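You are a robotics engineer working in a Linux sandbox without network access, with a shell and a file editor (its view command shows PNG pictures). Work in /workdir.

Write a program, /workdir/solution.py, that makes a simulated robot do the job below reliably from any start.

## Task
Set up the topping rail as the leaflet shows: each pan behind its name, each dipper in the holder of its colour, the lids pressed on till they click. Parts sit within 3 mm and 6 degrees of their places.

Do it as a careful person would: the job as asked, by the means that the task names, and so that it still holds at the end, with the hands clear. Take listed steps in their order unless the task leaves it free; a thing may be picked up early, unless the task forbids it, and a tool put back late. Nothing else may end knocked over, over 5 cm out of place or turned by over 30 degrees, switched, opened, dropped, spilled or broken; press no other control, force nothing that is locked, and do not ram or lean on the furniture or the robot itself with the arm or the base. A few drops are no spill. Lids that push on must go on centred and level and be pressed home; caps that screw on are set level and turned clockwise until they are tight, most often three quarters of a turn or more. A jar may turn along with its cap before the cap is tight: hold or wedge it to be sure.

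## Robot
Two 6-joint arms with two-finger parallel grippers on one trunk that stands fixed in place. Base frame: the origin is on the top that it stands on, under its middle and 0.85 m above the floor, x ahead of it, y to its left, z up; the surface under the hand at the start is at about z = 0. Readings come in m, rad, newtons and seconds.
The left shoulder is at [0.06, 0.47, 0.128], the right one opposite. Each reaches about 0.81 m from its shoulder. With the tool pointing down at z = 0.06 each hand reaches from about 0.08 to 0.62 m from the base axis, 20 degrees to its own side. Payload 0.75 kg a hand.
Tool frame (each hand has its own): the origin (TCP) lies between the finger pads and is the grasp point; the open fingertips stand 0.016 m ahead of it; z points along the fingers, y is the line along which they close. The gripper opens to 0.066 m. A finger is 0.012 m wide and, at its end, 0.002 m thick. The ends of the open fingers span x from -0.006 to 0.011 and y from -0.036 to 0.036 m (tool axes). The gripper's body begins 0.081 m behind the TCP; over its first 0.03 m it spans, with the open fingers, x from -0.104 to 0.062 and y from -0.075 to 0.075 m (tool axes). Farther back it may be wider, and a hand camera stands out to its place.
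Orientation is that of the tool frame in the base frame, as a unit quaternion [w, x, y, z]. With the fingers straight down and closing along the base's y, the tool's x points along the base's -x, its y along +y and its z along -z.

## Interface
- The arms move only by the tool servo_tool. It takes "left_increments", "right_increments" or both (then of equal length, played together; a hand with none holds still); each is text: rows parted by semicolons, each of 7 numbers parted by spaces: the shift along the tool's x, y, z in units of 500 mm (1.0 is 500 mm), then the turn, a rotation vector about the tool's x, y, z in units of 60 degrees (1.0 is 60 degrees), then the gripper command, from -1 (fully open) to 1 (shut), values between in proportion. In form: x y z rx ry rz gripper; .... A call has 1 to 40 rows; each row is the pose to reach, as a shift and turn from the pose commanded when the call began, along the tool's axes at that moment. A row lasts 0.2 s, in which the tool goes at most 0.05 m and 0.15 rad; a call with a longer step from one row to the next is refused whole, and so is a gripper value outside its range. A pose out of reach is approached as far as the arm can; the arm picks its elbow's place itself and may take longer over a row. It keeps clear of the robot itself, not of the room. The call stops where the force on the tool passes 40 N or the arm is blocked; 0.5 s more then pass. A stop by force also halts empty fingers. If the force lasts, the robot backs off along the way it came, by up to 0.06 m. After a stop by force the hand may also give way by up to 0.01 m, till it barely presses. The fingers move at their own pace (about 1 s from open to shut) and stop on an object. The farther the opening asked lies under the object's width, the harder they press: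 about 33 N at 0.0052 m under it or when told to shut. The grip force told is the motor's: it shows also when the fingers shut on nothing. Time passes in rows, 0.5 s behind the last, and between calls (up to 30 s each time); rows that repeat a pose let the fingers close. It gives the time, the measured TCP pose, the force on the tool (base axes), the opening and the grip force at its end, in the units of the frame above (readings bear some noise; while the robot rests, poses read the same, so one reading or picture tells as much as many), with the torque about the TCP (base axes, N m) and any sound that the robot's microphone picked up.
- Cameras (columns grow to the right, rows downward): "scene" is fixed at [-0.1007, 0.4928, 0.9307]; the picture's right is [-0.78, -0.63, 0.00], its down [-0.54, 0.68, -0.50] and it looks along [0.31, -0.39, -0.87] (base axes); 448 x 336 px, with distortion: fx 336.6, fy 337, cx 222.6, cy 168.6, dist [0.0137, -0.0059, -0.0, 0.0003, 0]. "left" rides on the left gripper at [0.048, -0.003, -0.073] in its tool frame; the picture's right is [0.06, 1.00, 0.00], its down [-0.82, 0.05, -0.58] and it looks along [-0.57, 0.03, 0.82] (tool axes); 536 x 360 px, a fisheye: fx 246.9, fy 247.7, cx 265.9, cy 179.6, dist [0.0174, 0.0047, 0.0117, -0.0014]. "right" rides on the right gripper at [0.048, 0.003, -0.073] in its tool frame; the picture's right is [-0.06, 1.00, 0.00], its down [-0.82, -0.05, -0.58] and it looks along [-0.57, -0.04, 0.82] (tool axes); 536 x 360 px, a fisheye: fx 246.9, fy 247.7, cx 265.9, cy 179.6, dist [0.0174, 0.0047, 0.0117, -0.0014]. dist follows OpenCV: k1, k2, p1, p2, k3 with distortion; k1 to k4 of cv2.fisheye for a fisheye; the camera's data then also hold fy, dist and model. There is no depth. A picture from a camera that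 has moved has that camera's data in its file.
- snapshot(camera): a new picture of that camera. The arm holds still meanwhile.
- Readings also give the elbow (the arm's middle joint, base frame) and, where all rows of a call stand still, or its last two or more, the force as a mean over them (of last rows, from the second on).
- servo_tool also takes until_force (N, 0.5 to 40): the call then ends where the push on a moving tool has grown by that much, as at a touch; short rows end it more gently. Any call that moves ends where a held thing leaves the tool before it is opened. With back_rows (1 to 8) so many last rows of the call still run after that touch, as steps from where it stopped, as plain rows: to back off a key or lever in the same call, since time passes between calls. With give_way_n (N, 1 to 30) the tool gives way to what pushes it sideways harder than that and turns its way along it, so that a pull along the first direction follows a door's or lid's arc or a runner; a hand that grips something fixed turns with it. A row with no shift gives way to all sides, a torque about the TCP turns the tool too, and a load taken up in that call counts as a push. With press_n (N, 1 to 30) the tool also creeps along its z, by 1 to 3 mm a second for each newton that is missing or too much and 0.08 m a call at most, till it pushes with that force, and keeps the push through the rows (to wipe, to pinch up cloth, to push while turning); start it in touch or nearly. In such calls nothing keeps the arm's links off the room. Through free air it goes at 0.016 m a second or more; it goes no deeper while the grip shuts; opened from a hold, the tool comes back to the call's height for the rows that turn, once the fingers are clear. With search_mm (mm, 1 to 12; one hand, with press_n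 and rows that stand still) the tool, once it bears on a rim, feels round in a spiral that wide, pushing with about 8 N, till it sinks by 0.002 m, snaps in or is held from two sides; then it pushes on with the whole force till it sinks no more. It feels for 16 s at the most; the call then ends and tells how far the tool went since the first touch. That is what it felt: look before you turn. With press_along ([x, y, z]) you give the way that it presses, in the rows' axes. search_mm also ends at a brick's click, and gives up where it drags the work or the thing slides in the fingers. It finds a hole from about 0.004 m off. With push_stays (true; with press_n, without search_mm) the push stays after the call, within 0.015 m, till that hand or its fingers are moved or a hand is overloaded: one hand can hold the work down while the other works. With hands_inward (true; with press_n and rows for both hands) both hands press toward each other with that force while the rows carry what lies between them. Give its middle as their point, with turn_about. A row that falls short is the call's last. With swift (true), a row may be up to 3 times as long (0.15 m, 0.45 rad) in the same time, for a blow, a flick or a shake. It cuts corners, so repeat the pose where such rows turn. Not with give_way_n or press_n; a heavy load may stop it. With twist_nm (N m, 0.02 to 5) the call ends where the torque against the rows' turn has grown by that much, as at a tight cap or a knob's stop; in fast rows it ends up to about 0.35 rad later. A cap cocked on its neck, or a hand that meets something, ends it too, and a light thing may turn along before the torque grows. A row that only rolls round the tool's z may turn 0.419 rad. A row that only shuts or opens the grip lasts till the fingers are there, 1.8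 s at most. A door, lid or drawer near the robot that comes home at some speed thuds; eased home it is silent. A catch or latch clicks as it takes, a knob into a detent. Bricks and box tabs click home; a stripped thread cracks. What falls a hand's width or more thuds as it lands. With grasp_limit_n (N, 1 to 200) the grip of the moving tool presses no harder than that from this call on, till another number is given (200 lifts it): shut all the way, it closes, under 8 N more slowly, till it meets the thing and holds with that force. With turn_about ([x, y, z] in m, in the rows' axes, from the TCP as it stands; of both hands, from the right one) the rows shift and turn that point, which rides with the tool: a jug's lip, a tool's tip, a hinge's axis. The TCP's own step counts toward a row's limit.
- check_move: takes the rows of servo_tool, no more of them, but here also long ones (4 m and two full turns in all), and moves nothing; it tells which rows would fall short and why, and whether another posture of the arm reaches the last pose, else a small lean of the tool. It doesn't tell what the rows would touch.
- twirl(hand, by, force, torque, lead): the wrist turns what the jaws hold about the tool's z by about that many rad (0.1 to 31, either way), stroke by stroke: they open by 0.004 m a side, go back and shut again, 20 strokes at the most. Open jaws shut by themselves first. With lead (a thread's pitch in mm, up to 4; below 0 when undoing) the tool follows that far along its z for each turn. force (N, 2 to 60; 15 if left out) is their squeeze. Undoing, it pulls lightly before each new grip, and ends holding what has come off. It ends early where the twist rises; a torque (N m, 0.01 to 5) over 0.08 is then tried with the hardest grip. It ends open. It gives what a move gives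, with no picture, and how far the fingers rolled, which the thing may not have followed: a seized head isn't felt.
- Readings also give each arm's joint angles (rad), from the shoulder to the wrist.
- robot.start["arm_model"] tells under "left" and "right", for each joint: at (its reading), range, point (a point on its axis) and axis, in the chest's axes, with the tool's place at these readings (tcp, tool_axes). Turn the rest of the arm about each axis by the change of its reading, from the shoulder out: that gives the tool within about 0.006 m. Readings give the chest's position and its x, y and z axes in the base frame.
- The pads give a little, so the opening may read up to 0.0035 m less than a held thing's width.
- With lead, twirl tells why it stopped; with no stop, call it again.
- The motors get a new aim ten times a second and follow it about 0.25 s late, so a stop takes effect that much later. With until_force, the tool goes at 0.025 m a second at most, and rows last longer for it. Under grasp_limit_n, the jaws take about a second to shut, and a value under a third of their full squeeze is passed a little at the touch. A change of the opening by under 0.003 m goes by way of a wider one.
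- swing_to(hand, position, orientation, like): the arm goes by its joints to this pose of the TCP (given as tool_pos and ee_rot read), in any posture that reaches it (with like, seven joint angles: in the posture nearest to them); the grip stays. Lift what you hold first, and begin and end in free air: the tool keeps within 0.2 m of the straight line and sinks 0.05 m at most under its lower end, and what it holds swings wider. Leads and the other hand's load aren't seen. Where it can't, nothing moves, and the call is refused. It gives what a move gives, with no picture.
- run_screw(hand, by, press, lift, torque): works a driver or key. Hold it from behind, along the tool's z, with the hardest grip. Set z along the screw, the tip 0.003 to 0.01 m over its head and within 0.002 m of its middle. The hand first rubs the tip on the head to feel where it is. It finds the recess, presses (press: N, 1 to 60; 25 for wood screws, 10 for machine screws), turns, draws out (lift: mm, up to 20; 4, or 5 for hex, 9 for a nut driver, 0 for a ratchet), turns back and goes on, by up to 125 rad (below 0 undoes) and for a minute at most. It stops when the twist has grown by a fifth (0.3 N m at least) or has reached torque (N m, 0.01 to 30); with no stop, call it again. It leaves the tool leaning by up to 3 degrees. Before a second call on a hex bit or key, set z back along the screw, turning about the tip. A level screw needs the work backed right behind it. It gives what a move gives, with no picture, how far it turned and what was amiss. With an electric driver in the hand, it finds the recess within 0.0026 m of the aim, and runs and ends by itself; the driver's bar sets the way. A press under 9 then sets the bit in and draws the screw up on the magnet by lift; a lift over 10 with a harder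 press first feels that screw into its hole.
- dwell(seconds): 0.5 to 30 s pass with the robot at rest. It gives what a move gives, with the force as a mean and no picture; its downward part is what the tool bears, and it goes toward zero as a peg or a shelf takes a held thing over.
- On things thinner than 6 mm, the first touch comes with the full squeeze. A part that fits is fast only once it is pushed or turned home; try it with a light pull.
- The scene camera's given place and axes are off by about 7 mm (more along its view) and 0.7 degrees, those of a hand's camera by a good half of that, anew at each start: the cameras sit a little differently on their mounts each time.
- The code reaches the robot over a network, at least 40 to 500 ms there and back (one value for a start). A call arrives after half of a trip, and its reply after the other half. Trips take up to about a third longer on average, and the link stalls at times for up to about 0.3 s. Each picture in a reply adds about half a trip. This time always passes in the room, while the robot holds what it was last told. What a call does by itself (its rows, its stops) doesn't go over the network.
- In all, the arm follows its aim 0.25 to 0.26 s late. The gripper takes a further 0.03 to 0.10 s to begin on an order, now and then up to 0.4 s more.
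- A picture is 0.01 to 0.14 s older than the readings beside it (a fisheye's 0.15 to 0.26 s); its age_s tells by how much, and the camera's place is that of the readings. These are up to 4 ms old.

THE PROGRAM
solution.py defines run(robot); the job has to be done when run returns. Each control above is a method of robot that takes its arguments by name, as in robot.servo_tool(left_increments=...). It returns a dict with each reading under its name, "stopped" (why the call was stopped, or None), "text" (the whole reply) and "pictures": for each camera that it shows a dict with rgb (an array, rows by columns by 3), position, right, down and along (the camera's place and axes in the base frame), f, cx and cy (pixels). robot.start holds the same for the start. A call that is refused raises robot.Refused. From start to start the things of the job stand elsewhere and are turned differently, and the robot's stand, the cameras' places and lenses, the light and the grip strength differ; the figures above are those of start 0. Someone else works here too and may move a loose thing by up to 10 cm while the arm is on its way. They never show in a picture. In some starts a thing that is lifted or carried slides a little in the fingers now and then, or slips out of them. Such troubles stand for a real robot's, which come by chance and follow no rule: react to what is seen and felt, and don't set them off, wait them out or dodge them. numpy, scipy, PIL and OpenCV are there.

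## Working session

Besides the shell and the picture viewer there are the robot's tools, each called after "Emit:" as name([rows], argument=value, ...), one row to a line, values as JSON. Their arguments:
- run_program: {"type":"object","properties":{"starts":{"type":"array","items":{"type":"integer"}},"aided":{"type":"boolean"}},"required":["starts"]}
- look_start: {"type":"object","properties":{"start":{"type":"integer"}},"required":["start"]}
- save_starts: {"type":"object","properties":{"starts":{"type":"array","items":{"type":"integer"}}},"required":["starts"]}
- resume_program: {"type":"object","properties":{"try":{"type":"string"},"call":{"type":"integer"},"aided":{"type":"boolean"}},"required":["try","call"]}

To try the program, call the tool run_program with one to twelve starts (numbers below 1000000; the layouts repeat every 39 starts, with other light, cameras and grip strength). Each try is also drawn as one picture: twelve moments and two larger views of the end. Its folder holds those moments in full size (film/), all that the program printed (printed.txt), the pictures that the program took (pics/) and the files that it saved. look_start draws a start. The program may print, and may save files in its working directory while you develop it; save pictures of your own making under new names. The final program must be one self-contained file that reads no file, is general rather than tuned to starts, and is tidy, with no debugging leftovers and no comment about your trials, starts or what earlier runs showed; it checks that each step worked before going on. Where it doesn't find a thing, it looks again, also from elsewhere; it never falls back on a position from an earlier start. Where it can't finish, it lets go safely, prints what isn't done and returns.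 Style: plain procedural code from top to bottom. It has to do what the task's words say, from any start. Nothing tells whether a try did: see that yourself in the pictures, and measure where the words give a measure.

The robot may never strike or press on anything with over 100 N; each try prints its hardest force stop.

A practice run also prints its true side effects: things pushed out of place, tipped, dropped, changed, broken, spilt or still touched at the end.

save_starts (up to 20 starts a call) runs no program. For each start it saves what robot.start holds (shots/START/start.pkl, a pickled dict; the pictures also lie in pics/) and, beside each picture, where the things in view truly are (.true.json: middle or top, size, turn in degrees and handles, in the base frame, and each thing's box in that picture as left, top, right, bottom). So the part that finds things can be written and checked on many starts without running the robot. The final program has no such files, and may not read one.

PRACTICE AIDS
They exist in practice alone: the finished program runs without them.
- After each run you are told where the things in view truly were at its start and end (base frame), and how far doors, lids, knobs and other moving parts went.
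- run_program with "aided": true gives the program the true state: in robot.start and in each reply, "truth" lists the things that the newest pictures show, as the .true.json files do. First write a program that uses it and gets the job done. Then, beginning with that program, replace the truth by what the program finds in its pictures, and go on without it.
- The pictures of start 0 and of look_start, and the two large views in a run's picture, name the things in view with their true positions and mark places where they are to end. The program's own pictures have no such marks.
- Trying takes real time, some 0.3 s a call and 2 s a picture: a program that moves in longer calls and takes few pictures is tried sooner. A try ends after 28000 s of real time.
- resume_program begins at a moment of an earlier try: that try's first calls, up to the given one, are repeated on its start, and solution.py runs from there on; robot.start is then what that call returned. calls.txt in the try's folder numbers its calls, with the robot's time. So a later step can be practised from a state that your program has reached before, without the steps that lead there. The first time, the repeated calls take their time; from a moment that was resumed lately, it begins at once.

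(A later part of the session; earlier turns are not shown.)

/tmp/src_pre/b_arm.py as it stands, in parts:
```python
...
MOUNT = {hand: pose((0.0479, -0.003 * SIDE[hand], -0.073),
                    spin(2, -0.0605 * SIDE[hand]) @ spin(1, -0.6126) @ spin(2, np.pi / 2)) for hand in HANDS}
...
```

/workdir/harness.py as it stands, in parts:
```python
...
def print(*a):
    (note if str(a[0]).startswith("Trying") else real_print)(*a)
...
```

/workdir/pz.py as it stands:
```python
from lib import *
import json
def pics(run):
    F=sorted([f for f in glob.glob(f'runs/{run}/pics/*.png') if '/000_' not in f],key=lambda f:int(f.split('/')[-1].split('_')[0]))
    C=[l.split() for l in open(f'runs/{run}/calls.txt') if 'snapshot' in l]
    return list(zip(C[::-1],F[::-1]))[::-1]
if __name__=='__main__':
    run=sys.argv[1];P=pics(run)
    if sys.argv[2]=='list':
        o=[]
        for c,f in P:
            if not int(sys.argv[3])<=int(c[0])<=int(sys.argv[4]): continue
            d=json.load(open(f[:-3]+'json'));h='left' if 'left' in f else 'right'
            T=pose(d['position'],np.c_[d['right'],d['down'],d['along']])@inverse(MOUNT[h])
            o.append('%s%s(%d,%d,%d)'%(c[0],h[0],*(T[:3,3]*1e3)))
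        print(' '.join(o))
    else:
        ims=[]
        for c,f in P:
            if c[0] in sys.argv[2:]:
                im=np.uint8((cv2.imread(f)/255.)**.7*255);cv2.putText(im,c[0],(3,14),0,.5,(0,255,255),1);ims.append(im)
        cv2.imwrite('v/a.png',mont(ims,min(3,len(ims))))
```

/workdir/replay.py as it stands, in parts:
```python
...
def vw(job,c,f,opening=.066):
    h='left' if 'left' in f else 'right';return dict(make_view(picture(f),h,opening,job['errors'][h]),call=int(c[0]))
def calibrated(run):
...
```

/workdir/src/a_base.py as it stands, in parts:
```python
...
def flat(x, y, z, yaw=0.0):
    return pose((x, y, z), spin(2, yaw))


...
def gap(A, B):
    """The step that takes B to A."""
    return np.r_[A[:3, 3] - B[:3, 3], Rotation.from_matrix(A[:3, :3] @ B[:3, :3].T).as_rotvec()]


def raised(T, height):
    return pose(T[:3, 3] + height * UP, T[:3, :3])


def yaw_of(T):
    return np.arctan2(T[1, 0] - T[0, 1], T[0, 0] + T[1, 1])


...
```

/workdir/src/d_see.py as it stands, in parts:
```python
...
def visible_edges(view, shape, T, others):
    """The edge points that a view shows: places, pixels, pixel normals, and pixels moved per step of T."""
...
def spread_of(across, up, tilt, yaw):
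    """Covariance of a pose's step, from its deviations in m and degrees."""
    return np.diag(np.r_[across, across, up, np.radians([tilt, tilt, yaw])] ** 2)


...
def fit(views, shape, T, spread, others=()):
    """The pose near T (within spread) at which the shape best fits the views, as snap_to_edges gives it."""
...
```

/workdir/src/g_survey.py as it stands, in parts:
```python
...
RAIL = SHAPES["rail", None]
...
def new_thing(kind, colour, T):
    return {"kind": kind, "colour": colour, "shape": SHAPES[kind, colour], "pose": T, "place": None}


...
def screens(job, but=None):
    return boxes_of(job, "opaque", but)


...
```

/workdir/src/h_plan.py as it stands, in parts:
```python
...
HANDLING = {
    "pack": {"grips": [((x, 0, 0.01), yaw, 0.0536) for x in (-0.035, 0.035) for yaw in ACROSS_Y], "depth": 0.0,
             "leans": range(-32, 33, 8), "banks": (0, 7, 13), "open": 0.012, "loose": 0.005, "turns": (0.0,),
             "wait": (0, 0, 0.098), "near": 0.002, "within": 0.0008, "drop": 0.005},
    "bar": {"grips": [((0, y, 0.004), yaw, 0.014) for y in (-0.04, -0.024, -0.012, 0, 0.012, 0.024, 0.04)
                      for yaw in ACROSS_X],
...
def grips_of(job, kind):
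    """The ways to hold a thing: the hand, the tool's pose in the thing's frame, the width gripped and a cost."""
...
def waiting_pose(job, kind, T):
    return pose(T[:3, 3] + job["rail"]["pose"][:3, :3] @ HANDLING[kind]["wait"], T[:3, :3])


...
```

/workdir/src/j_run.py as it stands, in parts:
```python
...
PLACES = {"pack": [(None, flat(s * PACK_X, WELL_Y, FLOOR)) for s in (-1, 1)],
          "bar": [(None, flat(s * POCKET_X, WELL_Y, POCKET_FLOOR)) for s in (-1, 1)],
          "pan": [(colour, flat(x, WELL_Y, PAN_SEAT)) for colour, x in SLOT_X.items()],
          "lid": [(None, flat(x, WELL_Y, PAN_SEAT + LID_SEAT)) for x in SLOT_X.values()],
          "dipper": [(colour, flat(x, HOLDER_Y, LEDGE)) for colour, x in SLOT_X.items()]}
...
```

View /workdir/v/a.png

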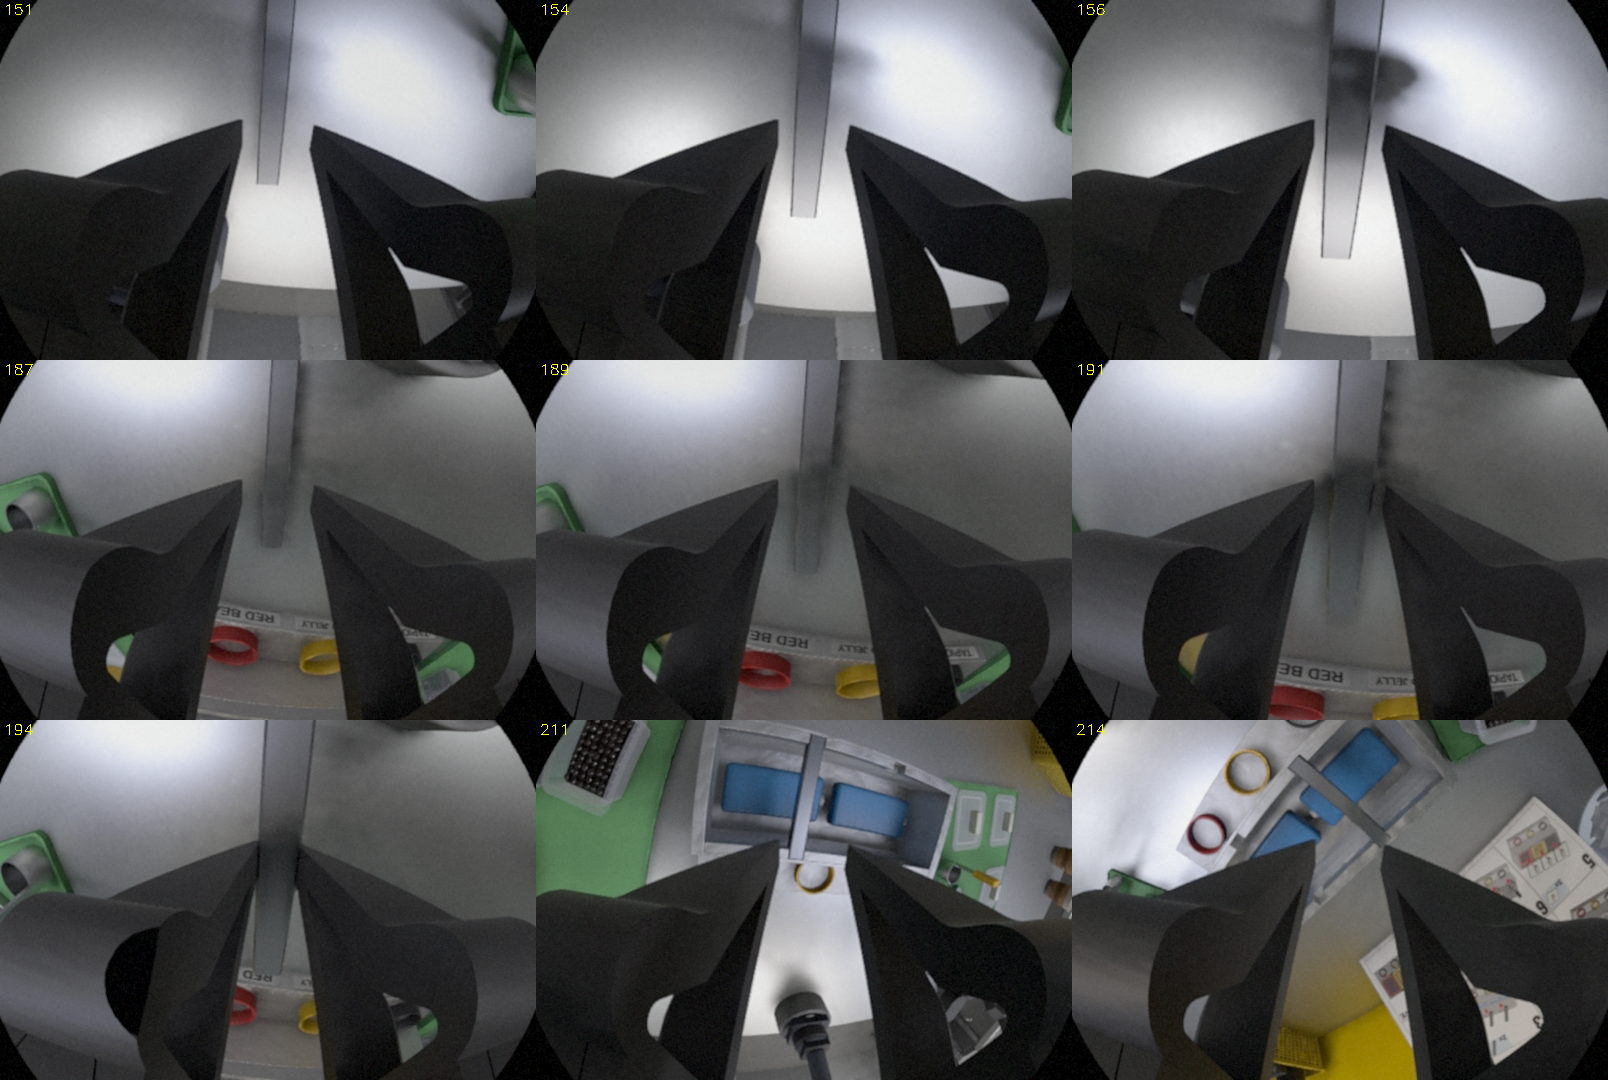

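```bash
cd /workdir && cat > meas.py <<'E'
import numpy as np, sys
# each line: start; rail x y yaw; then kind x y z yaw ... (mm, degrees)
def check(text):
    for line in text.strip().split('\n'):
        f=[s.split() for s in line.split(';')]
        name=f[0][0]; rx,ry,ra=map(float,f[1]); things=[(t[0],*map(float,t[1:])) for t in f[2:]]
        goals={'P':[(-90,27.3),(0,27.3),(90,27.3)],'L':[(-90,27.3),(0,27.3),(90,27.3)],'B':[(-45,27.3),(45,27.3)],'K':[(-60.2,27.3),(65,27.3)],'D':[(-90,-58),(0,-58),(90,-58)]}
        zs={'P':62,'L':96,'B':78,'K':17,'D':80}
        best=None
        for da in np.arange(-.5,.51,.05):
          for dx in (-.5,-.25,0,.25,.5):
            for dy in (-.5,-.25,0,.25,.5):
              a=np.radians(ra+da); R=np.array([[np.cos(a),np.sin(a)],[-np.sin(a),np.cos(a)]]); out=[]
              for k,x,y,z,yaw in things:
                p=R@[x-rx-dx,y-ry-dy]; g=min(goals[k],key=lambda g:np.hypot(*(p-g)))
                out.append((k,np.hypot(*(p-g)),z-zs[k],(yaw-ra+(180 if k in'KD' else 90))%(360 if k in 'KD' else 180)-(180 if k in'KD' else 90)))
              c=sum(o[1]**2*(4 if o[0]=='B' else 1) for o in out)
              if best is None or c<best[0]: best=(c,out,da)
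              if abs(da)<1e-6 and dx==0 and dy==0: plain=out
        print(name,'plain',' '.join('%s%.1f'%(k,max(o[1] for o in plain if o[0]==k)) for k in 'KBPLD' if any(o[0]==k for o in plain)),
              '| rounding fitted',' '.join('%s%.1f'%(k,max(o[1] for o in best[1] if o[0]==k)) for k in 'KBPLD' if any(o[0]==k for o in plain)),
              '| dz',max(abs(o[2]) for o in plain),'yaw',max(abs(o[3]) for o in plain))
if __name__=='__main__': check(sys.stdin.read())
E
python meas.py <<'E'
167;327 36 99;P 314 -57 62 -81;D 398 -44 80 99;P 298 31 62 -81;D 383 44 80 99;P 284 118 62 -81;D 369 133 80 99;K 289 96 17 98;B 292 75 78 -81;K 309 -30 17 98;B 306 -13 78 99;L 284 118 96 -81;L 314 -57 96 -81;L 298 31 96 99
168;335 -61 -95;P 370 27 62 -94;D 284 33 80 -95;P 362 -64 62 85;D 277 -56 80 -95;P 355 -154 62 85;D 269 -147 80 -95;B 359 -108 78 85;B 367 -19 78 85;L 370 27 96 -95;L 355 -154 96 85;L 362 -64 96 85
169;334 -55 -91;P 362 34 62 -91;D 279 38 80 -92;P 362 -55 62 89;D 276 -53 80 -91;P 359 -144 62 89;D 272 -143 80 -91;B 363 -10 78 -91;B 360 -100 78 -91;L 359 -144 96 89;L 362 34 96 90;L 362 -55 96 -91
170;387 -57 -93;P 420 31 62 -94;D 333 35 80 -94;P 413 -58 62 87;D 328 -54 80 -93;P 408 -149 62 86;D 323 -142 80 -93;B 417 -13 78 -93;B 411 -104 78 87;L 408 -149 96 -94;L 420 31 96 86;L 413 -58 96 87
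171;346 37 -89;P 373 127 62 91;D 285 123 80 -89;P 373 36 62 91;D 288 35 80 -89;P 375 -54 62 91;D 289 -54 80 -89;K 373 99 17 -89;B 372 83 78 91;K 376 -28 17 -89;B 376 -8 78 91;L 373 36 96 -89;L 373 127 96 91;L 375 -54 96 92
172;290 -118 -92;P 322 -29 62 -92;D 235 -27 80 -93;P 318 -120 62 87;D 232 -116 80 -92;P 315 -210 62 88;D 231 -206 80 -92;B 319 -74 78 -92;B 316 -164 78 -92;L 318 -120 96 87;L 322 -29 96 -92;L 315 -210 96 88
173;323 35 -89;P 350 123 62 91;D 264 122 80 -90;P 351 34 62 91;D 265 34 80 -89;P 351 -56 62 -89;D 267 -56 80 -90;K 352 -30 17 -88;B 350 79 78 91;B 352 -10 78 -89;L 351 34 96 -89;L 351 -56 96 -89;L 350 123 96 90
174;353 30 -90;P 382 119 62 89;D 296 119 80 -90;P 381 28 62 -90;D 295 29 80 -89;P 381 -61 62 -90;D 295 -61 80 -90;B 381 74 78 90;B 380 -16 78 90;L 381 28 96 -90;L 381 -61 96 90;L 382 119 96 -91
175;324 13 178;P 413 -18 62 178;D 416 68 80 179;P 323 -16 62 178;D 325 71 80 179;P 232 -12 62 178;D 235 74 80 -180;K 258 -13 17 178;B 278 -12 78 178;K 383 -16 17 178;B 368 -16 78 -2;L 232 -12 96 -2;L 323 -16 96 -1;L 413 -18 96 178
176;340 40 -90;P 368 131 62 90;D 282 130 80 -90;P 367 39 62 90;D 283 41 80 -90;P 367 -52 62 -90;D 282 -50 80 -90;K 369 -25 17 -89;B 369 85 78 90;K 368 102 17 -90;B 368 -6 78 90;L 367 39 96 -90;L 368 131 96 90;L 367 -52 96 90
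177;325 48 -92;P 356 136 62 88;D 269 140 80 -92;P 351 46 62 87;D 268 51 80 -92;P 348 -44 62 -92;D 262 -39 80 -91;K 355 108 17 -93;B 354 92 78 88;K 350 -18 17 -93;B 350 2 78 -92;L 351 46 96 -93;L 356 136 96 88;L 348 -44 96 -92
193;293 -65 -85;P 311 26 62 -84;D 228 19 80 -84;P 321 -64 62 -85;D 235 -72 80 -84;P 331 -153 62 95;D 244 -161 80 -84;B 325 -108 78 -85;K 327 -127 17 -84;B 317 -18 78 -85;L 321 -64 96 96;L 311 26 96 96;L 331 -153 96 95
E
```

```text
167 plain K2.3 B1.5 P3.3 L3.3 D1.7 | rounding fitted K1.7 B0.9 P2.1 L2.1 D1.2 | dz 0.0 yaw 1.0
168 plain B1.0 P1.2 L1.2 D1.4 | rounding fitted B0.8 P0.9 L0.9 D1.3 | dz 0.0 yaw 1.0
169 plain B1.0 P1.6 L1.6 D2.6 | rounding fitted B0.6 P1.8 L1.8 D1.7 | dz 0.0 yaw 1.0
170 plain B1.1 P1.7 L1.7 D2.3 | rounding fitted B0.9 P1.0 L1.0 D1.8 | dz 0.0 yaw 1.0
171 plain K1.6 B2.0 P1.5 L1.5 D3.3 | rounding fitted K1.8 B1.2 P1.5 L1.5 D2.5 | dz 0.0 yaw 1.0
172 plain B0.3 P1.6 L1.6 D2.1 | rounding fitted B0.4 P1.2 L1.2 D1.5 | dz 0.0 yaw 1.0
173 plain K0.7 B1.5 P2.8 L2.8 D2.1 | rounding fitted K0.6 B0.8 P1.8 L1.8 D2.0 | dz 0.0 yaw 1.0
174 plain B1.2 P2.1 L2.1 D1.4 | rounding fitted B0.6 P1.3 L1.3 D1.0 | dz 0.0 yaw 1.0
175 plain K1.0 B0.7 P1.7 L1.7 D1.1 | rounding fitted K0.6 B1.1 P1.5 L1.5 D0.8 | dz 0.0 yaw 2.0
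176 plain K1.9 B1.7 P2.0 L2.0 D1.4 | rounding fitted K2.2 B1.1 P1.7 L1.7 D1.1 | dz 0.0 yaw 1.0
177 plain K1.0 B0.7 P1.7 L1.7 D2.1 | rounding fitted K1.2 B0.4 P1.1 L1.1 D1.5 | dz 0.0 yaw 1.0
193 plain K1.2 B1.0 P3.0 L3.0 D2.0 | rounding fitted K0.6 B0.6 P1.8 L1.8 D1.2 | dz 0.0 yaw 1.0
```

```bash
cd /workdir && cat replay.py; python pz.py 025_start173 list 100 700
```

```text
# offline replay of a run without logs (final builds): calibration + survey from the saved pictures
from pz import *
import lib
def picture(f):
    d=json.load(open(f[:-3]+'json'));d['rgb']=cv2.imread(f)[...,::-1].copy();return d
def vw(job,c,f,opening=.066):
    h='left' if 'left' in f else 'right';return dict(make_view(picture(f),h,opening,job['errors'][h]),call=int(c[0]))
def calibrated(run):
    P=pics(run);job=new_job(type('R',(),{'start':{}}));it=[0]
    def tour(job,hand,poses):
        for _ in range(5):
            c,f=P[it[0]]
            if hand not in f: return
            it[0]+=1;yield vw(job,c,f)
    old=lib.tour,lib.start_afresh,lib.viewpoints,lib.VERB;lib.tour=tour;lib.start_afresh=lib.viewpoints=lambda *a:None;lib.VERB=False
    V=learn_arms(job);lib.tour,lib.start_afresh,lib.viewpoints,lib.VERB=old
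    return job,V,P,it[0]
100l(188,267,87) 103l(186,268,60) 105l(187,268,32) 111l(131,309,205) 113l(210,361,247) 115l(128,345,243) 117l(185,342,293) 121l(150,84,171) 124l(194,17,171) 126l(122,46,173) 131r(165,24,169) 133r(142,45,167) 136r(172,19,174) 141l(144,97,165) 144l(131,44,183) 147l(138,65,178) 154r(153,38,77) 157r(158,36,48) 159r(158,35,20) 162r(160,36,75) 165r(350,-1,165) 171r(350,-2,65) 173r(351,-2,65) 176r(351,-4,132) 179r(337,-55,168) 182r(346,-26,167) 184r(317,-38,168) 190l(188,262,84) 193l(187,263,59) 195l(188,263,33) 198l(188,261,89) 200l(349,67,164) 206l(347,69,70) 209l(348,69,68) 213l(349,71,139) 215l(363,104,162) 217l(354,86,163) 219l(379,125,160) 225r(258,-276,80) 228r(258,-278,54) 230r(257,-278,26) 233r(257,-278,82) 235r(326,-2,133) 242r(330,-5,109) 247r(330,-6,110) 251r(330,-8,140) 255r(337,-30,180) 257r(321,-69,213) 260r(336,-4,220) 267l(95,-135,71) 272l(94,-132,44) 274l(95,-133,19) 277l(94,-134,74) 280l(349,72,121) 285l(348,73,109) 289l(349,74,141) 292l(344,59,185) 295l(312,82,186) 298l(326,116,193) 304l(396,265,114) 307l(398,265,89) 309l(398,264,62) 312l(400,264,119) 315l(349,116,160) 322l(351,117,101) 325l(349,119,101) 329l(348,120,139) 332l(377,95,183) 334l(349,87,172) 337l(345,72,163) 342l(250,440,111) 345l(250,442,89) 347l(251,441,61) 350l(251,441,119) 353l(342,25,161) 357l(344,27,101) 361l(343,28,140) 363l(301,77,189) 366l(320,51,166) 368l(320,26,183) 373l(403,415,111) 376l(404,415,87) 378l(404,415,60) 381l(405,415,117) 384l(133,-15,108) 396r(136,4,106) 399r(140,2,78) 401r(141,1,51) 404r(141,2,107) 406r(349,-53,160) 412r(350,-53,98) 416r(349,-55,138) 419r(343,-55,181) 422r(314,-35,184) 425r(324,-65,191) 429r(453,-363,89) 433r(454,-365,62) 435r(453,-365,33) 438r(452,-367,87) 441r(344,-49,161) 445r(346,-53,121) 450r(345,-54,160) 454r(351,-75,243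) 457r(304,-70,185) 459r(379,-88,196) 465r(457,-252,85) 468r(457,-253,57) 470r(455,-252,30) 473r(456,-252,82) 476r(347,31,163) 480r(349,30,125) 483r(350,29,130) 489r(351,30,166) 491r(343,2,209) 493r(313,2,224) 496r(357,6,191) 502r(315,-389,81) 506r(314,-391,55) 508r(314,-391,28) 511r(313,-393,83) 514r(344,121,152) 519r(348,117,115) 522r(348,116,115) 525r(348,118,116) 532r(348,117,161) 534r(316,96,183) 538r(338,79,215) 540r(324,93,184) 545r(272,-189,166) 549r(272,-191,139) 551r(272,-192,110) 554r(272,-191,166) 556r(279,-51,167) 562r(280,-190,171) 572r(267,-190,168) 575r(267,-191,139) 577r(267,-193,112) 580r(267,-192,168) 582r(267,-49,160) 586r(282,-53,143) 590r(282,-54,179) 593r(259,-35,163) 595r(250,-58,165) 598r(262,-84,162) 604r(392,-194,166) 607r(392,-194,140) 609r(390,-195,112) 612r(391,-196,166) 614r(265,35,162) 618r(281,33,143) 622r(281,32,183) 624r(259,16,168) 627r(248,11,164) 630r(257,5,173) 634r(328,-191,167) 637r(327,-192,140) 639r(326,-191,140) 641r(327,-191,140) 646r(327,-191,112) 649r(328,-191,166) 651r(262,129,163) 656r(278,128,143) 660r(279,126,185) 663r(244,78,181) 666r(208,77,167) 668r(244,81,163)
```

```bash
cd /workdir && python pz.py 025_start175 list 100 700; echo; python pz.py 025_start171 list 100 800
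```

```text
100l(319,222,87) 103l(315,216,58) 107l(339,342,274) 109l(284,275,202) 111l(255,215,200) 113l(360,295,252) 117l(92,154,192) 119l(113,152,169) 122l(100,156,181) 126l(259,312,89) 129l(258,315,63) 131l(260,314,34) 134l(258,315,91) 137l(278,-17,168) 144l(276,-18,70) 148l(274,-17,142) 151l(288,0,175) 154l(238,-3,173) 157l(251,7,175) 165r(82,117,84) 167r(83,117,57) 169r(83,117,29) 172r(83,119,86) 176r(351,-15,165) 182r(355,-15,72) 184r(357,-15,72) 188r(356,-15,146) 192r(359,-10,172) 194r(369,-24,171) 197r(372,-27,173) 201r(227,-277,83) 204r(226,-276,54) 206r(227,-275,26) 209r(229,-275,82) 211r(364,-27,131) 217r(366,-28,112) 221r(366,-28,143) 224r(337,-54,229) 227r(365,-59,201) 230r(350,-61,225) 234r(608,-222,73) 237r(609,-221,51) 239r(608,-220,21) 242r(610,-220,79) 245r(276,-15,125) 249r(276,-17,110) 251r(276,-17,110) 253r(277,-17,97) 256r(276,-17,142) 258r(306,-41,196) 261r(277,-43,233) 263r(311,-24,184) 270l(440,395,113) 275l(438,394,90) 277l(438,393,62) 280l(439,392,119) 284l(229,-16,176) 288l(229,-14,110) 291l(226,-14,110) 295l(226,-11,147) 299l(225,7,192) 301l(206,2,170) 304l(252,-3,201) 309l(284,401,115) 312l(281,402,88) 314l(282,402,62) 317l(282,402,120) 321l(321,-17,171) 328l(319,-17,110) 330l(320,-17,101) 333l(318,-15,150) 337l(305,-13,174) 340l(332,18,174) 342l(344,24,200) 347l(434,262,119) 350l(434,263,90) 352l(434,263,62) 355l(434,261,120) 359l(414,-16,179) 366l(412,-17,112) 369l(413,-18,111) 373l(411,-16,159) 377l(386,-16,186) 379l(354,3,179) 382l(389,40,175) 389r(396,-265,92) 392r(398,-265,61) 394r(397,-264,34) 397r(398,-264,89) 401r(227,-14,164) 406r(231,-17,123) 411r(229,-16,161) 413r(210,-46,242) 416r(185,-38,214) 419r(217,0,194) 424r(370,-384,92) 428r(372,-384,62) 430r(373,-384,34) 433r(373,-384,90) 437r(321,-18,161) 444r(323,-20,122) 449r(321,-18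,162) 451r(310,-35,212) 454r(292,-14,195) 457r(306,-23,208) 462r(226,-360,92) 465r(228,-362,62) 467r(228,-361,34) 470r(229,-362,89) 473r(409,-27,163) 478r(411,-27,122) 483r(412,-27,160) 485r(405,-40,207) 488r(407,-56,199) 491r(399,-31,202) 496r(227,-174,171) 498r(226,-175,144) 500r(226,-174,116) 503r(227,-174,172) 505r(232,70,165) 511r(234,56,150) 515r(235,55,182) 517r(200,75,166) 520r(252,31,175) 522r(255,54,168) 527r(349,-201,170) 531r(348,-201,143) 533r(349,-200,117) 536r(349,-201,169) 539r(324,63,171) 545r(325,52,149) 549r(325,50,191) 551r(280,68,166) 554r(347,20,173) 557r(326,30,173) 561r(285,-189,176) 563r(286,-187,150) 565r(287,-187,150) 567r(284,-186,122) 570r(286,-187,177) 573r(413,64,168) 577r(413,62,254) 579r(414,-7,251) 581r(345,62,254) 584r(285,-186,177) 593l(278,51,278) 595l(291,30,236) 597l(277,70,281) 599l(383,84,232) 606r(286,-188,176) 608r(288,-186,149) 610r(288,-185,122) 613r(288,-186,177) 616r(413,63,169) 620r(413,62,253) 623r(288,-185,177) 632r(288,-187,171) 635r(289,-184,141) 637r(289,-183,114) 640r(289,-183,169) 642r(128,-12,163) 655l(125,-15,169) 660l(123,-17,142) 662l(122,-16,114) 665l(122,-15,168) 668l(428,148,165) 672l(428,151,246) 674l(413,58,168) 680l(412,46,147) 684l(413,46,188) 686l(401,56,175) 688l(391,92,173) 690l(399,101,179)

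101l(240,326,86) 104l(242,328,60) 110l(206,257,227) 112l(253,228,207) 114l(194,293,249) 116l(217,215,245) 120l(295,362,84) 123l(297,363,58) 125l(297,363,31) 128l(300,365,87) 130l(369,120,160) 135l(370,122,64) 137l(369,122,62) 141l(369,123,132) 145l(342,77,172) 148l(337,99,167) 150l(345,95,170) 156r(151,55,83) 159r(153,52,52) 161r(153,53,25) 164r(152,52,79) 170l(164,59,201) 172l(166,169,199) 174l(126,138,193) 176l(178,33,273) 181r(201,20,252) 183r(184,33,231) 185r(159,-17,265) 187r(184,16,288) 191r(213,-129,195) 193r(232,-166,194) 195r(182,-91,187) 197r(253,-100,184) 200r(297,-116,275) 202r(424,-152,234) 204r(425,-561,238) 206r(297,-524,240) 208r(293,-313,247) 210r(103,-272,247) 212r(120,-102,248) 214r(318,-110,224) 217l(298,94,264) 219l(415,132,223) 221l(389,298,253) 223l(278,401,254) 225l(177,233,240) 227l(86,214,244) 229l(148,46,248) 231l(320,58,217) 238r(167,-55,90) 241r(169,-58,58) 243r(169,-58,29) 246r(170,-58,85) 249r(375,-62,182) 255r(378,-58,78) 259r(378,-61,146) 261r(355,-29,173) 263r(380,-65,181) 266r(353,-27,177) 274l(116,-61,73) 279l(116,-59,44) 281l(116,-58,16) 284l(117,-59,71) 288l(375,74,124) 292l(373,76,108) 296l(374,76,139) 299l(399,96,189) 301l(323,84,181) 304l(405,92,197) 311r(128,-177,83) 314r(130,-180,53) 316r(131,-179,25) 319r(131,-180,79) 322r(368,-16,137) 329r(370,-14,111) 332r(369,-14,111) 334r(370,-14,96) 337r(368,-15,145) 341r(387,-63,211) 344r(379,-54,222) 347r(398,-46,201) 354l(431,330,112) 358l(431,330,87) 360l(430,330,60) 363l(433,330,117) 366l(375,119,162) 372l(375,122,100) 376l(374,123,140) 379l(401,138,177) 381l(357,144,197) 384l(338,160,190) 388l(255,439,114) 391l(256,441,88) 393l(256,440,61) 396l(259,440,119) 399l(367,27,166) 406l(368,29,103) 410l(368,30,140) 412l(382,47,196) 415l(321,40,181) 418l(360,19,167) 423l(403,459,112) 426l(405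,461,88) 428l(404,461,59) 431l(406,462,118) 434l(129,-5,110) 447r(135,-5,121) 450r(139,-5,88) 452r(140,-6,59) 455r(140,-6,115) 458r(372,-61,174) 463r(374,-59,105) 465r(374,-60,105) 469r(373,-62,142) 472r(336,-24,190) 474r(347,-90,187) 476r(347,-42,167) 481r(289,-373,90) 486r(292,-374,64) 488r(292,-373,36) 491r(290,-375,91) 494r(369,-59,173) 499r(372,-60,121) 505r(370,-60,158) 509r(397,-110,228) 511r(320,-78,241) 514r(358,-93,232) 520r(441,-252,95) 525r(443,-249,65) 530r(443,-249,66) 535r(443,-249,66) 541r(443,-248,38) 544r(441,-249,91) 547r(373,23,171) 553r(376,24,127) 558r(375,22,165) 560r(342,10,223) 562r(340,-22,217) 565r(367,-7,224) 571r(433,-375,87) 576r(435,-372,62) 581r(436,-374,62) 586r(435,-373,62) 592r(435,-373,33) 595r(434,-373,87) 598r(135,-2,92) 610l(129,-10,81) 614l(129,-5,53) 616l(128,-7,26) 619l(128,-6,78) 622l(378,122,160) 626l(375,121,122) 631l(376,122,161) 634l(354,95,238) 637l(358,88,210) 640l(400,157,227) 644r(355,-41,206) 646r(361,-85,229) 648r(359,-104,199) 650r(371,-103,239) 655r(244,-198,173) 658r(248,-199,145) 660r(249,-199,118) 663r(247,-200,172) 665r(295,-61,181) 670r(309,-60,150) 674r(307,-60,184) 676r(279,-116,176) 679r(298,-71,183) 681r(249,-63,178) 687r(368,-198,174) 692r(370,-196,143) 694r(371,-196,115) 697r(370,-198,168) 699r(291,26,173) 704r(306,27,146) 708r(306,24,186) 710r(286,-35,174) 713r(324,-16,184) 715r(333,-23,178) 716r(333,-23,178) 719r(231,-46,177) 722r(257,-75,188) 725r(264,-63,178) 729r(307,-194,179) 734r(310,-192,149) 736r(309,-191,122) 739r(307,-194,175) 742r(308,-189,190) 752r(308,-196,179) 757r(307,-190,149) 762r(308,-189,149) 765r(308,-190,150) 768r(308,-190,122) 771r(307,-192,176) 773r(291,118,180) 777r(305,122,156) 781r(303,115,196) 784r(252,72,184) 787r(287,43,175) 789r(269,67,175) 790r(269,68,176) 793r(288,-90,177)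 796r(291,-71,181) 798r(240,-72,187)
```

```bash
cd /workdir && python pz.py 025_start175 573 577 579 581 616 620 668 672 674
```

```text
(no output)
```

View /workdir/v/a.png

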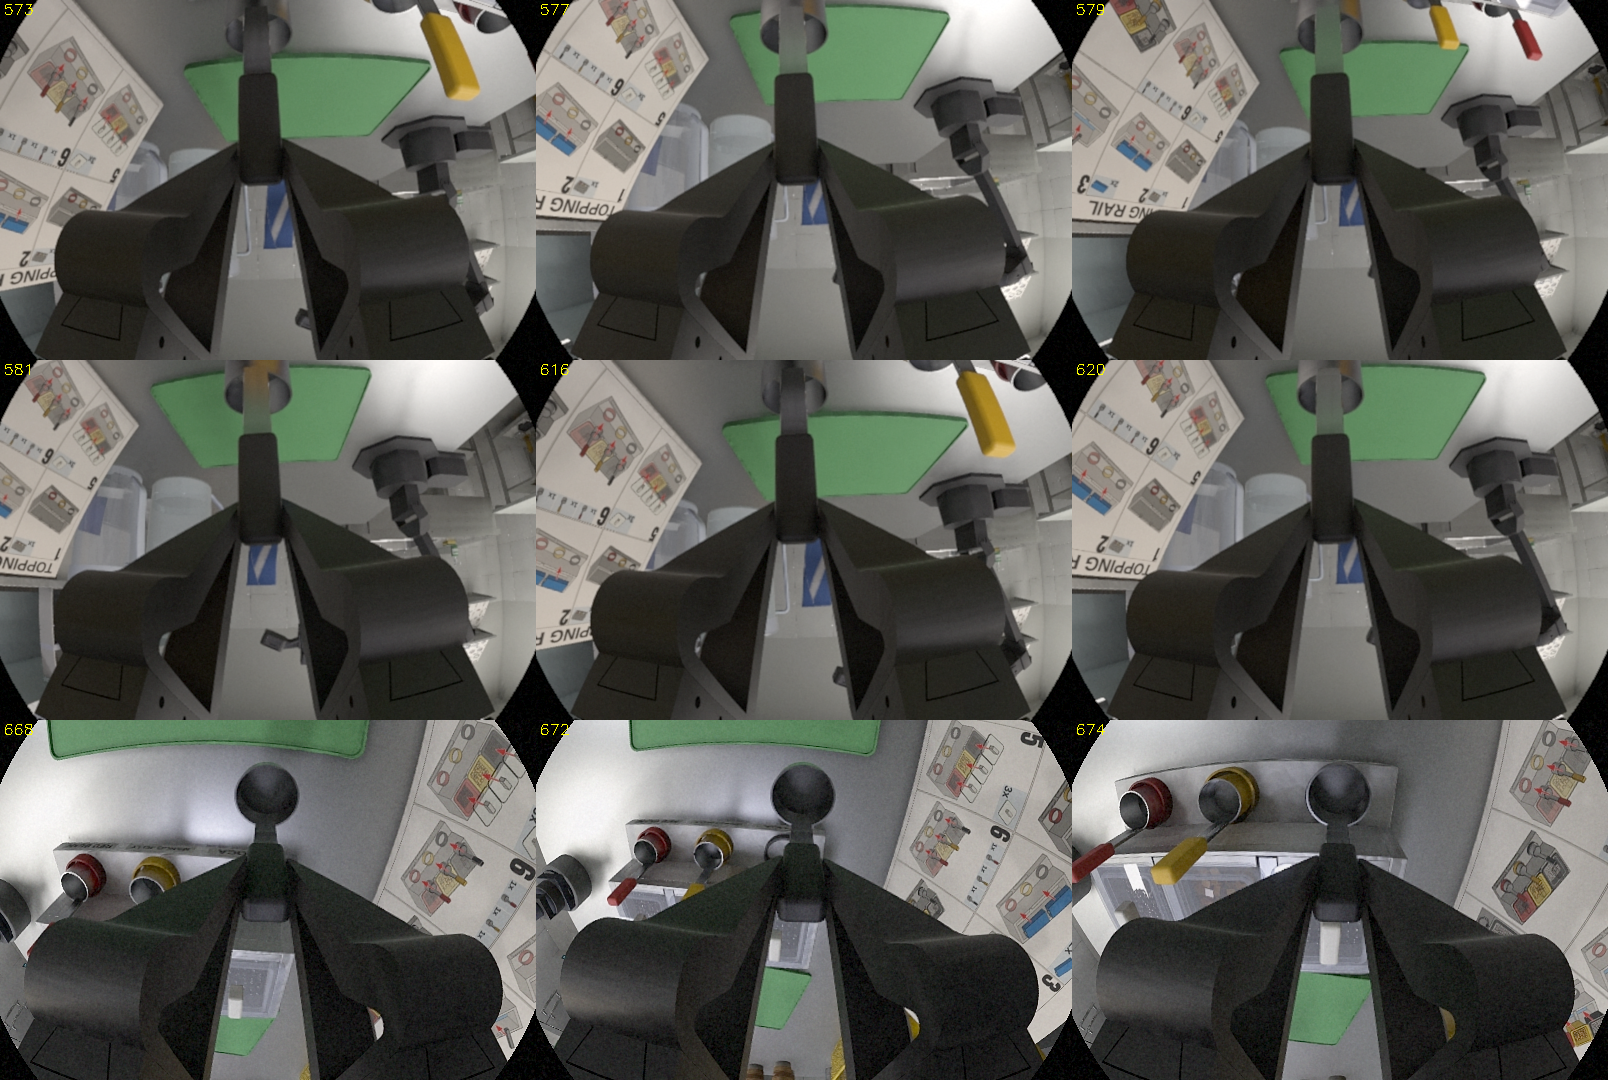

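```bash
cd /workdir && cat lib.py; cat build.py; cat ed.py; cat harness.py; cat exp6.py
```

```text
import pickle,glob,time,sys
import kin,data,ba
from mont import mont
for f in sorted(glob.glob('src/*.py')): exec(compile(open(f).read(),f,'exec'))
np.set_printoptions(precision=2,suppress=True,linewidth=200)
def key_of(t):
    n=t['name']
    if 'pitcher' in n or not any(k in n for k in ('rail','pan','ice pack','support bar','dipper')): return None
    if 'leaflet' in n: return ('leaflet',None)
    if 'lid' in n: return ('lid',None)
    if 'pan' in n: return ('pan',{'t':'black','m':'yellow','r':'red'}[n[0]])
    return ({'topping rail':'rail','ice pack':'pack','support bar':'bar','dipper':'dipper'}[n],None)
def truth_pose(t):
    T=flat(t['centre'][0],t['centre'][1],t['foot_top_z'][0],np.radians(t['yaw']));return T@pose({'pack':(-.003,0,0),'dipper':(0,-.002,0),'leaflet':(0,-.0965,0)}.get(key_of(t)[0],(0,0,0)))
def truths(V):
    O=[]
    for v in V:
        for t in v['truth'] or []:
            if key_of(t) and all(np.linalg.norm(truth_pose(t)[:3,3]-o[1][:3,3])>.005 for o in O): O.append((key_of(t),truth_pose(t)))
    return O
def draw(view,items,scale=2,others=()):
    im=cv2.resize(np.uint8((view['rgb'][...,::-1]/255.)**.7*255),None,fx=scale,fy=scale,interpolation=cv2.INTER_CUBIC)
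    for (shape,T),c in zip(items,[(0,255,0),(0,0,255),(255,255,0),(255,0,255)]*9):
        for a in visible_edges(view,shape,T,list(others))[1]: cv2.circle(im,tuple(np.int32(np.round((a+.5)*scale-.5))),1,c,-1)
    return im
def note(*a):
    if VERB: print(*a)
VERB=True
import sys,glob
s='\n\n\n'.join(open(f).read().strip('\n') for f in sorted(glob.glob('/workdir/src/*.py')))+'\n'
if sys.argv[1]=='final': s=''.join(l for l in s.splitlines(True) if not l.rstrip().endswith('#dbg'))
else:
    s+=open('/workdir/harness.py').read()
    for f in sys.argv[2:]: s+=open(f).read()
open('/workdir/solution.py','w').write(s);compile(s,'solution.py','exec');print(len(s.splitlines()),'lines')
def sub(f,a,b):
    s=open('/workdir/src/'+f).read();assert s.count(a)==1,(f,s.count(a),a);open('/workdir/src/'+f,'w').write(s.replace(a,b))
def fn(f,name,new):
    """replace a top-level function (new may be '' or hold several)"""
    import re
    s=open('/workdir/src/'+f).read();m=re.search(r'^def %s\(.*?(?=^\S|\Z)'%name,s,re.S|re.M);assert m,(f,name)
    tail='\n\n\n' if m.end()<len(s) or s.endswith('\n\n') else '\n'
    open('/workdir/src/'+f,'w').write(s[:m.start()]+(new.strip('\n')+tail if new.strip() else '')+s[m.end():])


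# ================= development harness
import pickle, time, traceback, os
np.set_printoptions(precision=1, suppress=True, linewidth=220)
NOTES, SEENLOG = [], []
def note(*a):
    NOTES.append(" ".join(str(x) for x in a))
    open("notes.txt", "a").write(NOTES[-1] + "\n")
real_print = print
def print(*a):
    (note if str(a[0]).startswith("Trying") else real_print)(*a)
def seen(view, thing, T):
    SEENLOG.append((view["call"], view["camera"], (thing["kind"], thing["colour"]), T))
def checkpoint(job, tag, extra=None):
    STATES[job["robot"].count] = (tag, pickle.dumps(({k: (v if k != "reading" else {a: b for a, b in v.items() if a != "pictures"}) for k, v in job.items() if k not in ("robot", "trays")}, extra)))
    if "trays" in job: STATES["trays"] = np.packbits(job["trays"] == 0), job["trays"].shape
STATES, WALL = {}, {}
class Tap:
    def __init__(s, robot, count=0):
        s.r, s.start, s.Refused, s.count, s.log = robot, robot.start, robot.Refused, count, []
        s.keep("start", {}, robot.start)
    def keep(s, name, k, r):
        r = dict(r); r["pictures"] = {c: {a: b for a, b in p.items() if a != "rgb"} for c, p in r.get("pictures", {}).items()}
        s.log.append((s.count, name, k, r))
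    def __getattr__(s, name):
        def f(**k):
            t = time.time(); r = getattr(s.r, name)(**k); WALL[name] = WALL.get(name, 0) + time.time() - t; s.count += 1; s.keep(name, k, r)
            return {a: b for a, b in r.items() if a != "truth"}
        return f
real_run = run
def run(robot):
    tap = Tap(robot, RESUME[1] if RESUME else 0); t0 = time.process_time()
    try:
        if RESUME:
            S = pickle.load(open("/workdir/runs/%s/states.pkl" % RESUME[0], "rb"))
            job, extra = pickle.loads(S[RESUME[1]][1]); job["robot"] = tap; job.setdefault("in_vain", [])
            job["trays"] = CELL * cv2.distanceTransform(1 - np.unpackbits(S["trays"][0])[:np.prod(S["trays"][1])].reshape(S["trays"][1]), cv2.DIST_L2, 5)
            for h in HANDS:
                if np.allclose(job["goal"][h], PARKED[h]): job["goal"][h] = PARKED[h]
            for t in job["things"]: t["shape"] = SHAPES[t["kind"], t["colour"]]
            resumed(job, extra)
        else:
            real_run(tap)
    except Exception:
        note(traceback.format_exc()); print(traceback.format_exc()[-300:])
    finally:
        note("calls", tap.count, "cpu %.0f" % (time.process_time() - t0), "MB", __import__("resource").getrusage(0).ru_maxrss >> 10, {k: round(v) for k, v in WALL.items()})
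        open("notes.txt", "w").write("\n".join(NOTES) + "\n")
        pickle.dump(tap.log, open("log.pkl", "wb")); pickle.dump(SEENLOG, open("seen.pkl", "wb")); pickle.dump(STATES, open("states.pkl", "wb"))
RESUME = None
RESUME=('021_start123',584)
def resumed(job,extra):
    job.update(unchecked=None,disturbed=False)
    free_hands(job)
    note('RESULT step',do_step(job,'dipper'))
    for h in HANDS: finish(job,h)
```

```bash
cd /workdir && export OMP_NUM_THREADS=1 OPENBLAS_NUM_THREADS=1 && cat > y1.py <<'E'
from replay import *
run='025_start175'
job,V,P,n=calibrated(run)
print(job['rail']['pose'][:3,3],np.degrees(yaw_of(job['rail']['pose'])))
rail=job['rail']['pose']
# full rail
for kind in PLACES:
    for colour,T in PLACES[kind]:
        if not(kind=='dipper' and colour=='black'): job['things'].append(new_thing(kind,colour,rail@T))
for c,f in P:
    if int(c[0]) in (505,511,539,545,573,577,579,581,616,620,668,672,674,680,401,406,437,444,473,478):
        v=vw(job,c,f,.012)
        o=screens(job,job['rail'])
        T,info,share=fit([v],RAIL,rail,spread_of(.002,.0007,.15,.6),o)
        print(c[0],len(visible_edges(v,RAIL,rail,o)[0]),len(visible_edges(v,RAIL,rail,[])[0]),'share %.2f'%share, gap(T,rail)*1e3)
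print(len(RAIL['edges']))
v=vw(job,*P[40],.014)
for kind in HANDLING:
    R={}
    for g in grips_of(job,kind):
        if g['hand']!=v['hand']: continue
        for colour,pl in PLACES[kind]:
            for turn in HANDLING[kind]['turns']:
                T=rail@pl@flat(0,0,0,turn)@g['tool']
                cnt=[len(visible_edges(dict(v,camera=U@MOUNT[v['hand']]),RAIL,rail,[])[0]) for U in (waiting_pose(job,kind,T),raised(T,HANDLING[kind]['near']))]
                k=(round(np.degrees(g['name'][3])) if kind=='dipper' else 0,round(np.degrees(g['name'][4])))
                R.setdefault(k,[]).append(min(cnt))
    print(kind,{k:(min(x),max(x)) for k,x in R.items()})
E
python y1.py
```

```text
[0.32 0.02 0.  ] 178.4585837235854
401 287 330 share 0.81 [ 0.15  0.18  0.24  0.22 -0.43  1.5 ]
406 168 208 share 0.83 [-0.07  0.04  0.31  1.53 -0.23  1.06]
437 301 345 share 0.83 [-0.02  0.22  0.02  0.2   0.27  0.8 ]
444 228 267 share 0.85 [0.02 0.26 0.33 0.86 0.81 1.12]
473 333 376 share 0.77 [ 0.17  0.14  0.44  0.43 -0.17  3.3 ]
478 265 332 share 0.78 [ 0.31  0.33  0.51  1.84 -0.07  1.84]
505 271 301 share 0.74 [ 0.39 -0.21  0.69  0.12 -0.55  2.05]
511 290 328 share 0.78 [ 0.26 -0.    0.89 -0.78 -0.99  0.94]
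539 230 256 share 0.74 [-0.37  0.31  0.98 -0.51  0.36 -2.78]
545 255 288 share 0.74 [ 0.32  0.17  0.54  0.    0.81 -0.52]
573 20 28 share 0.44 [-0.53  0.34  0.12  0.26  0.11  0.09]
577 0 0 share 0.00 [0. 0. 0. 0. 0. 0.]
579 53 65 share 0.63 [ 0.22  0.18 -0.01  0.24 -0.3   5.73]
581 0 0 share 0.00 [0. 0. 0. 0. 0. 0.]
616 18 23 share 0.42 [-0.95  1.53  0.28  0.15 -0.16  7.4 ]
620 0 0 share 0.00 [0. 0. 0. 0. 0. 0.]
668 218 243 share 0.81 [-0.46 -0.39 -0.65 -0.89  0.14 -1.88]
672 296 336 share 0.80 [-0.04  0.72 -0.64 -0.77 -0.61 -0.31]
674 343 397 share 0.79 [ 0.1  -0.12 -0.06 -1.56  0.84 -4.61]
680 340 399 share 0.83 [ 0.38 -0.07  0.13  0.38 -0.39 -1.37]
837
pack {(0, -32): (37, 48), (0, -24): (33, 44), (0, -16): (31, 46), (0, -8): (28, 46), (0, 0): (21, 71), (0, 8): (20, 57), (0, 16): (26, 74), (0, 24): (30, 45), (0, 32): (24, 39)}
bar {(0, -36): (184, 331), (0, -24): (162, 380), (0, -12): (150, 400), (0, 0): (141, 355), (0, 12): (139, 311), (0, 24): (148, 291), (0, 36): (159, 246)}
pan {(0, -30): (185, 335), (0, -20): (176, 284), (0, -10): (159, 232), (0, 0): (140, 198), (0, 10): (128, 162), (0, 20): (141, 151), (0, 30): (153, 167)}
lid {(0, -36): (115, 323), (0, -24): (144, 337), (0, -12): (164, 286), (0, 0): (153, 249), (0, 12): (146, 219), (0, 24): (141, 212), (0, 36): (140, 226)}
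dipper {(90, -20): (255, 296), (90, -10): (338, 354), (90, 0): (397, 403), (90, 15): (355, 398), (90, 30): (322, 342), (90, 45): (298, 348), (90, 60): (274, 324), (-90, -20): (313, 328), (-90, -10): (314, 345), (-90, 0): (300, 334), (-90, 15): (249, 283), (-90, 30): (162, 205), (-90, 45): (12, 54), (-90, 60): (0, 0), (0, -20): (235, 301), (0, -10): (216, 331), (0, 0): (200, 330), (0, 15): (206, 342), (0, 30): (160, 324), (0, 45): (109, 364), (0, 60): (75, 342), (180, -20): (225, 301), (180, -10): (208, 314), (180, 0): (188, 312), (180, 15): (194, 309), (180, 30): (154, 294), (180, 45): (99, 357), (180, 60): (67, 333), (90, 47): (295, 343), (90, 62): (287, 325)}
```

```bash
cd /workdir && python pz.py 025_start173 551 554 556 562 580 582 && sed -n 554,563p runs/025_start173/calls.txt
```

```text
554 1416.4 s snapshot
555 1420.1 s servo_tool
556 1420.5 s snapshot
557 1423.9 s servo_tool
558 1426.6 s servo_tool
559 1429.4 s servo_tool
560 1433.3 s servo_tool
561 1436.2 s servo_tool
562 1436.6 s snapshot
563 1439.8 s servo_tool
```

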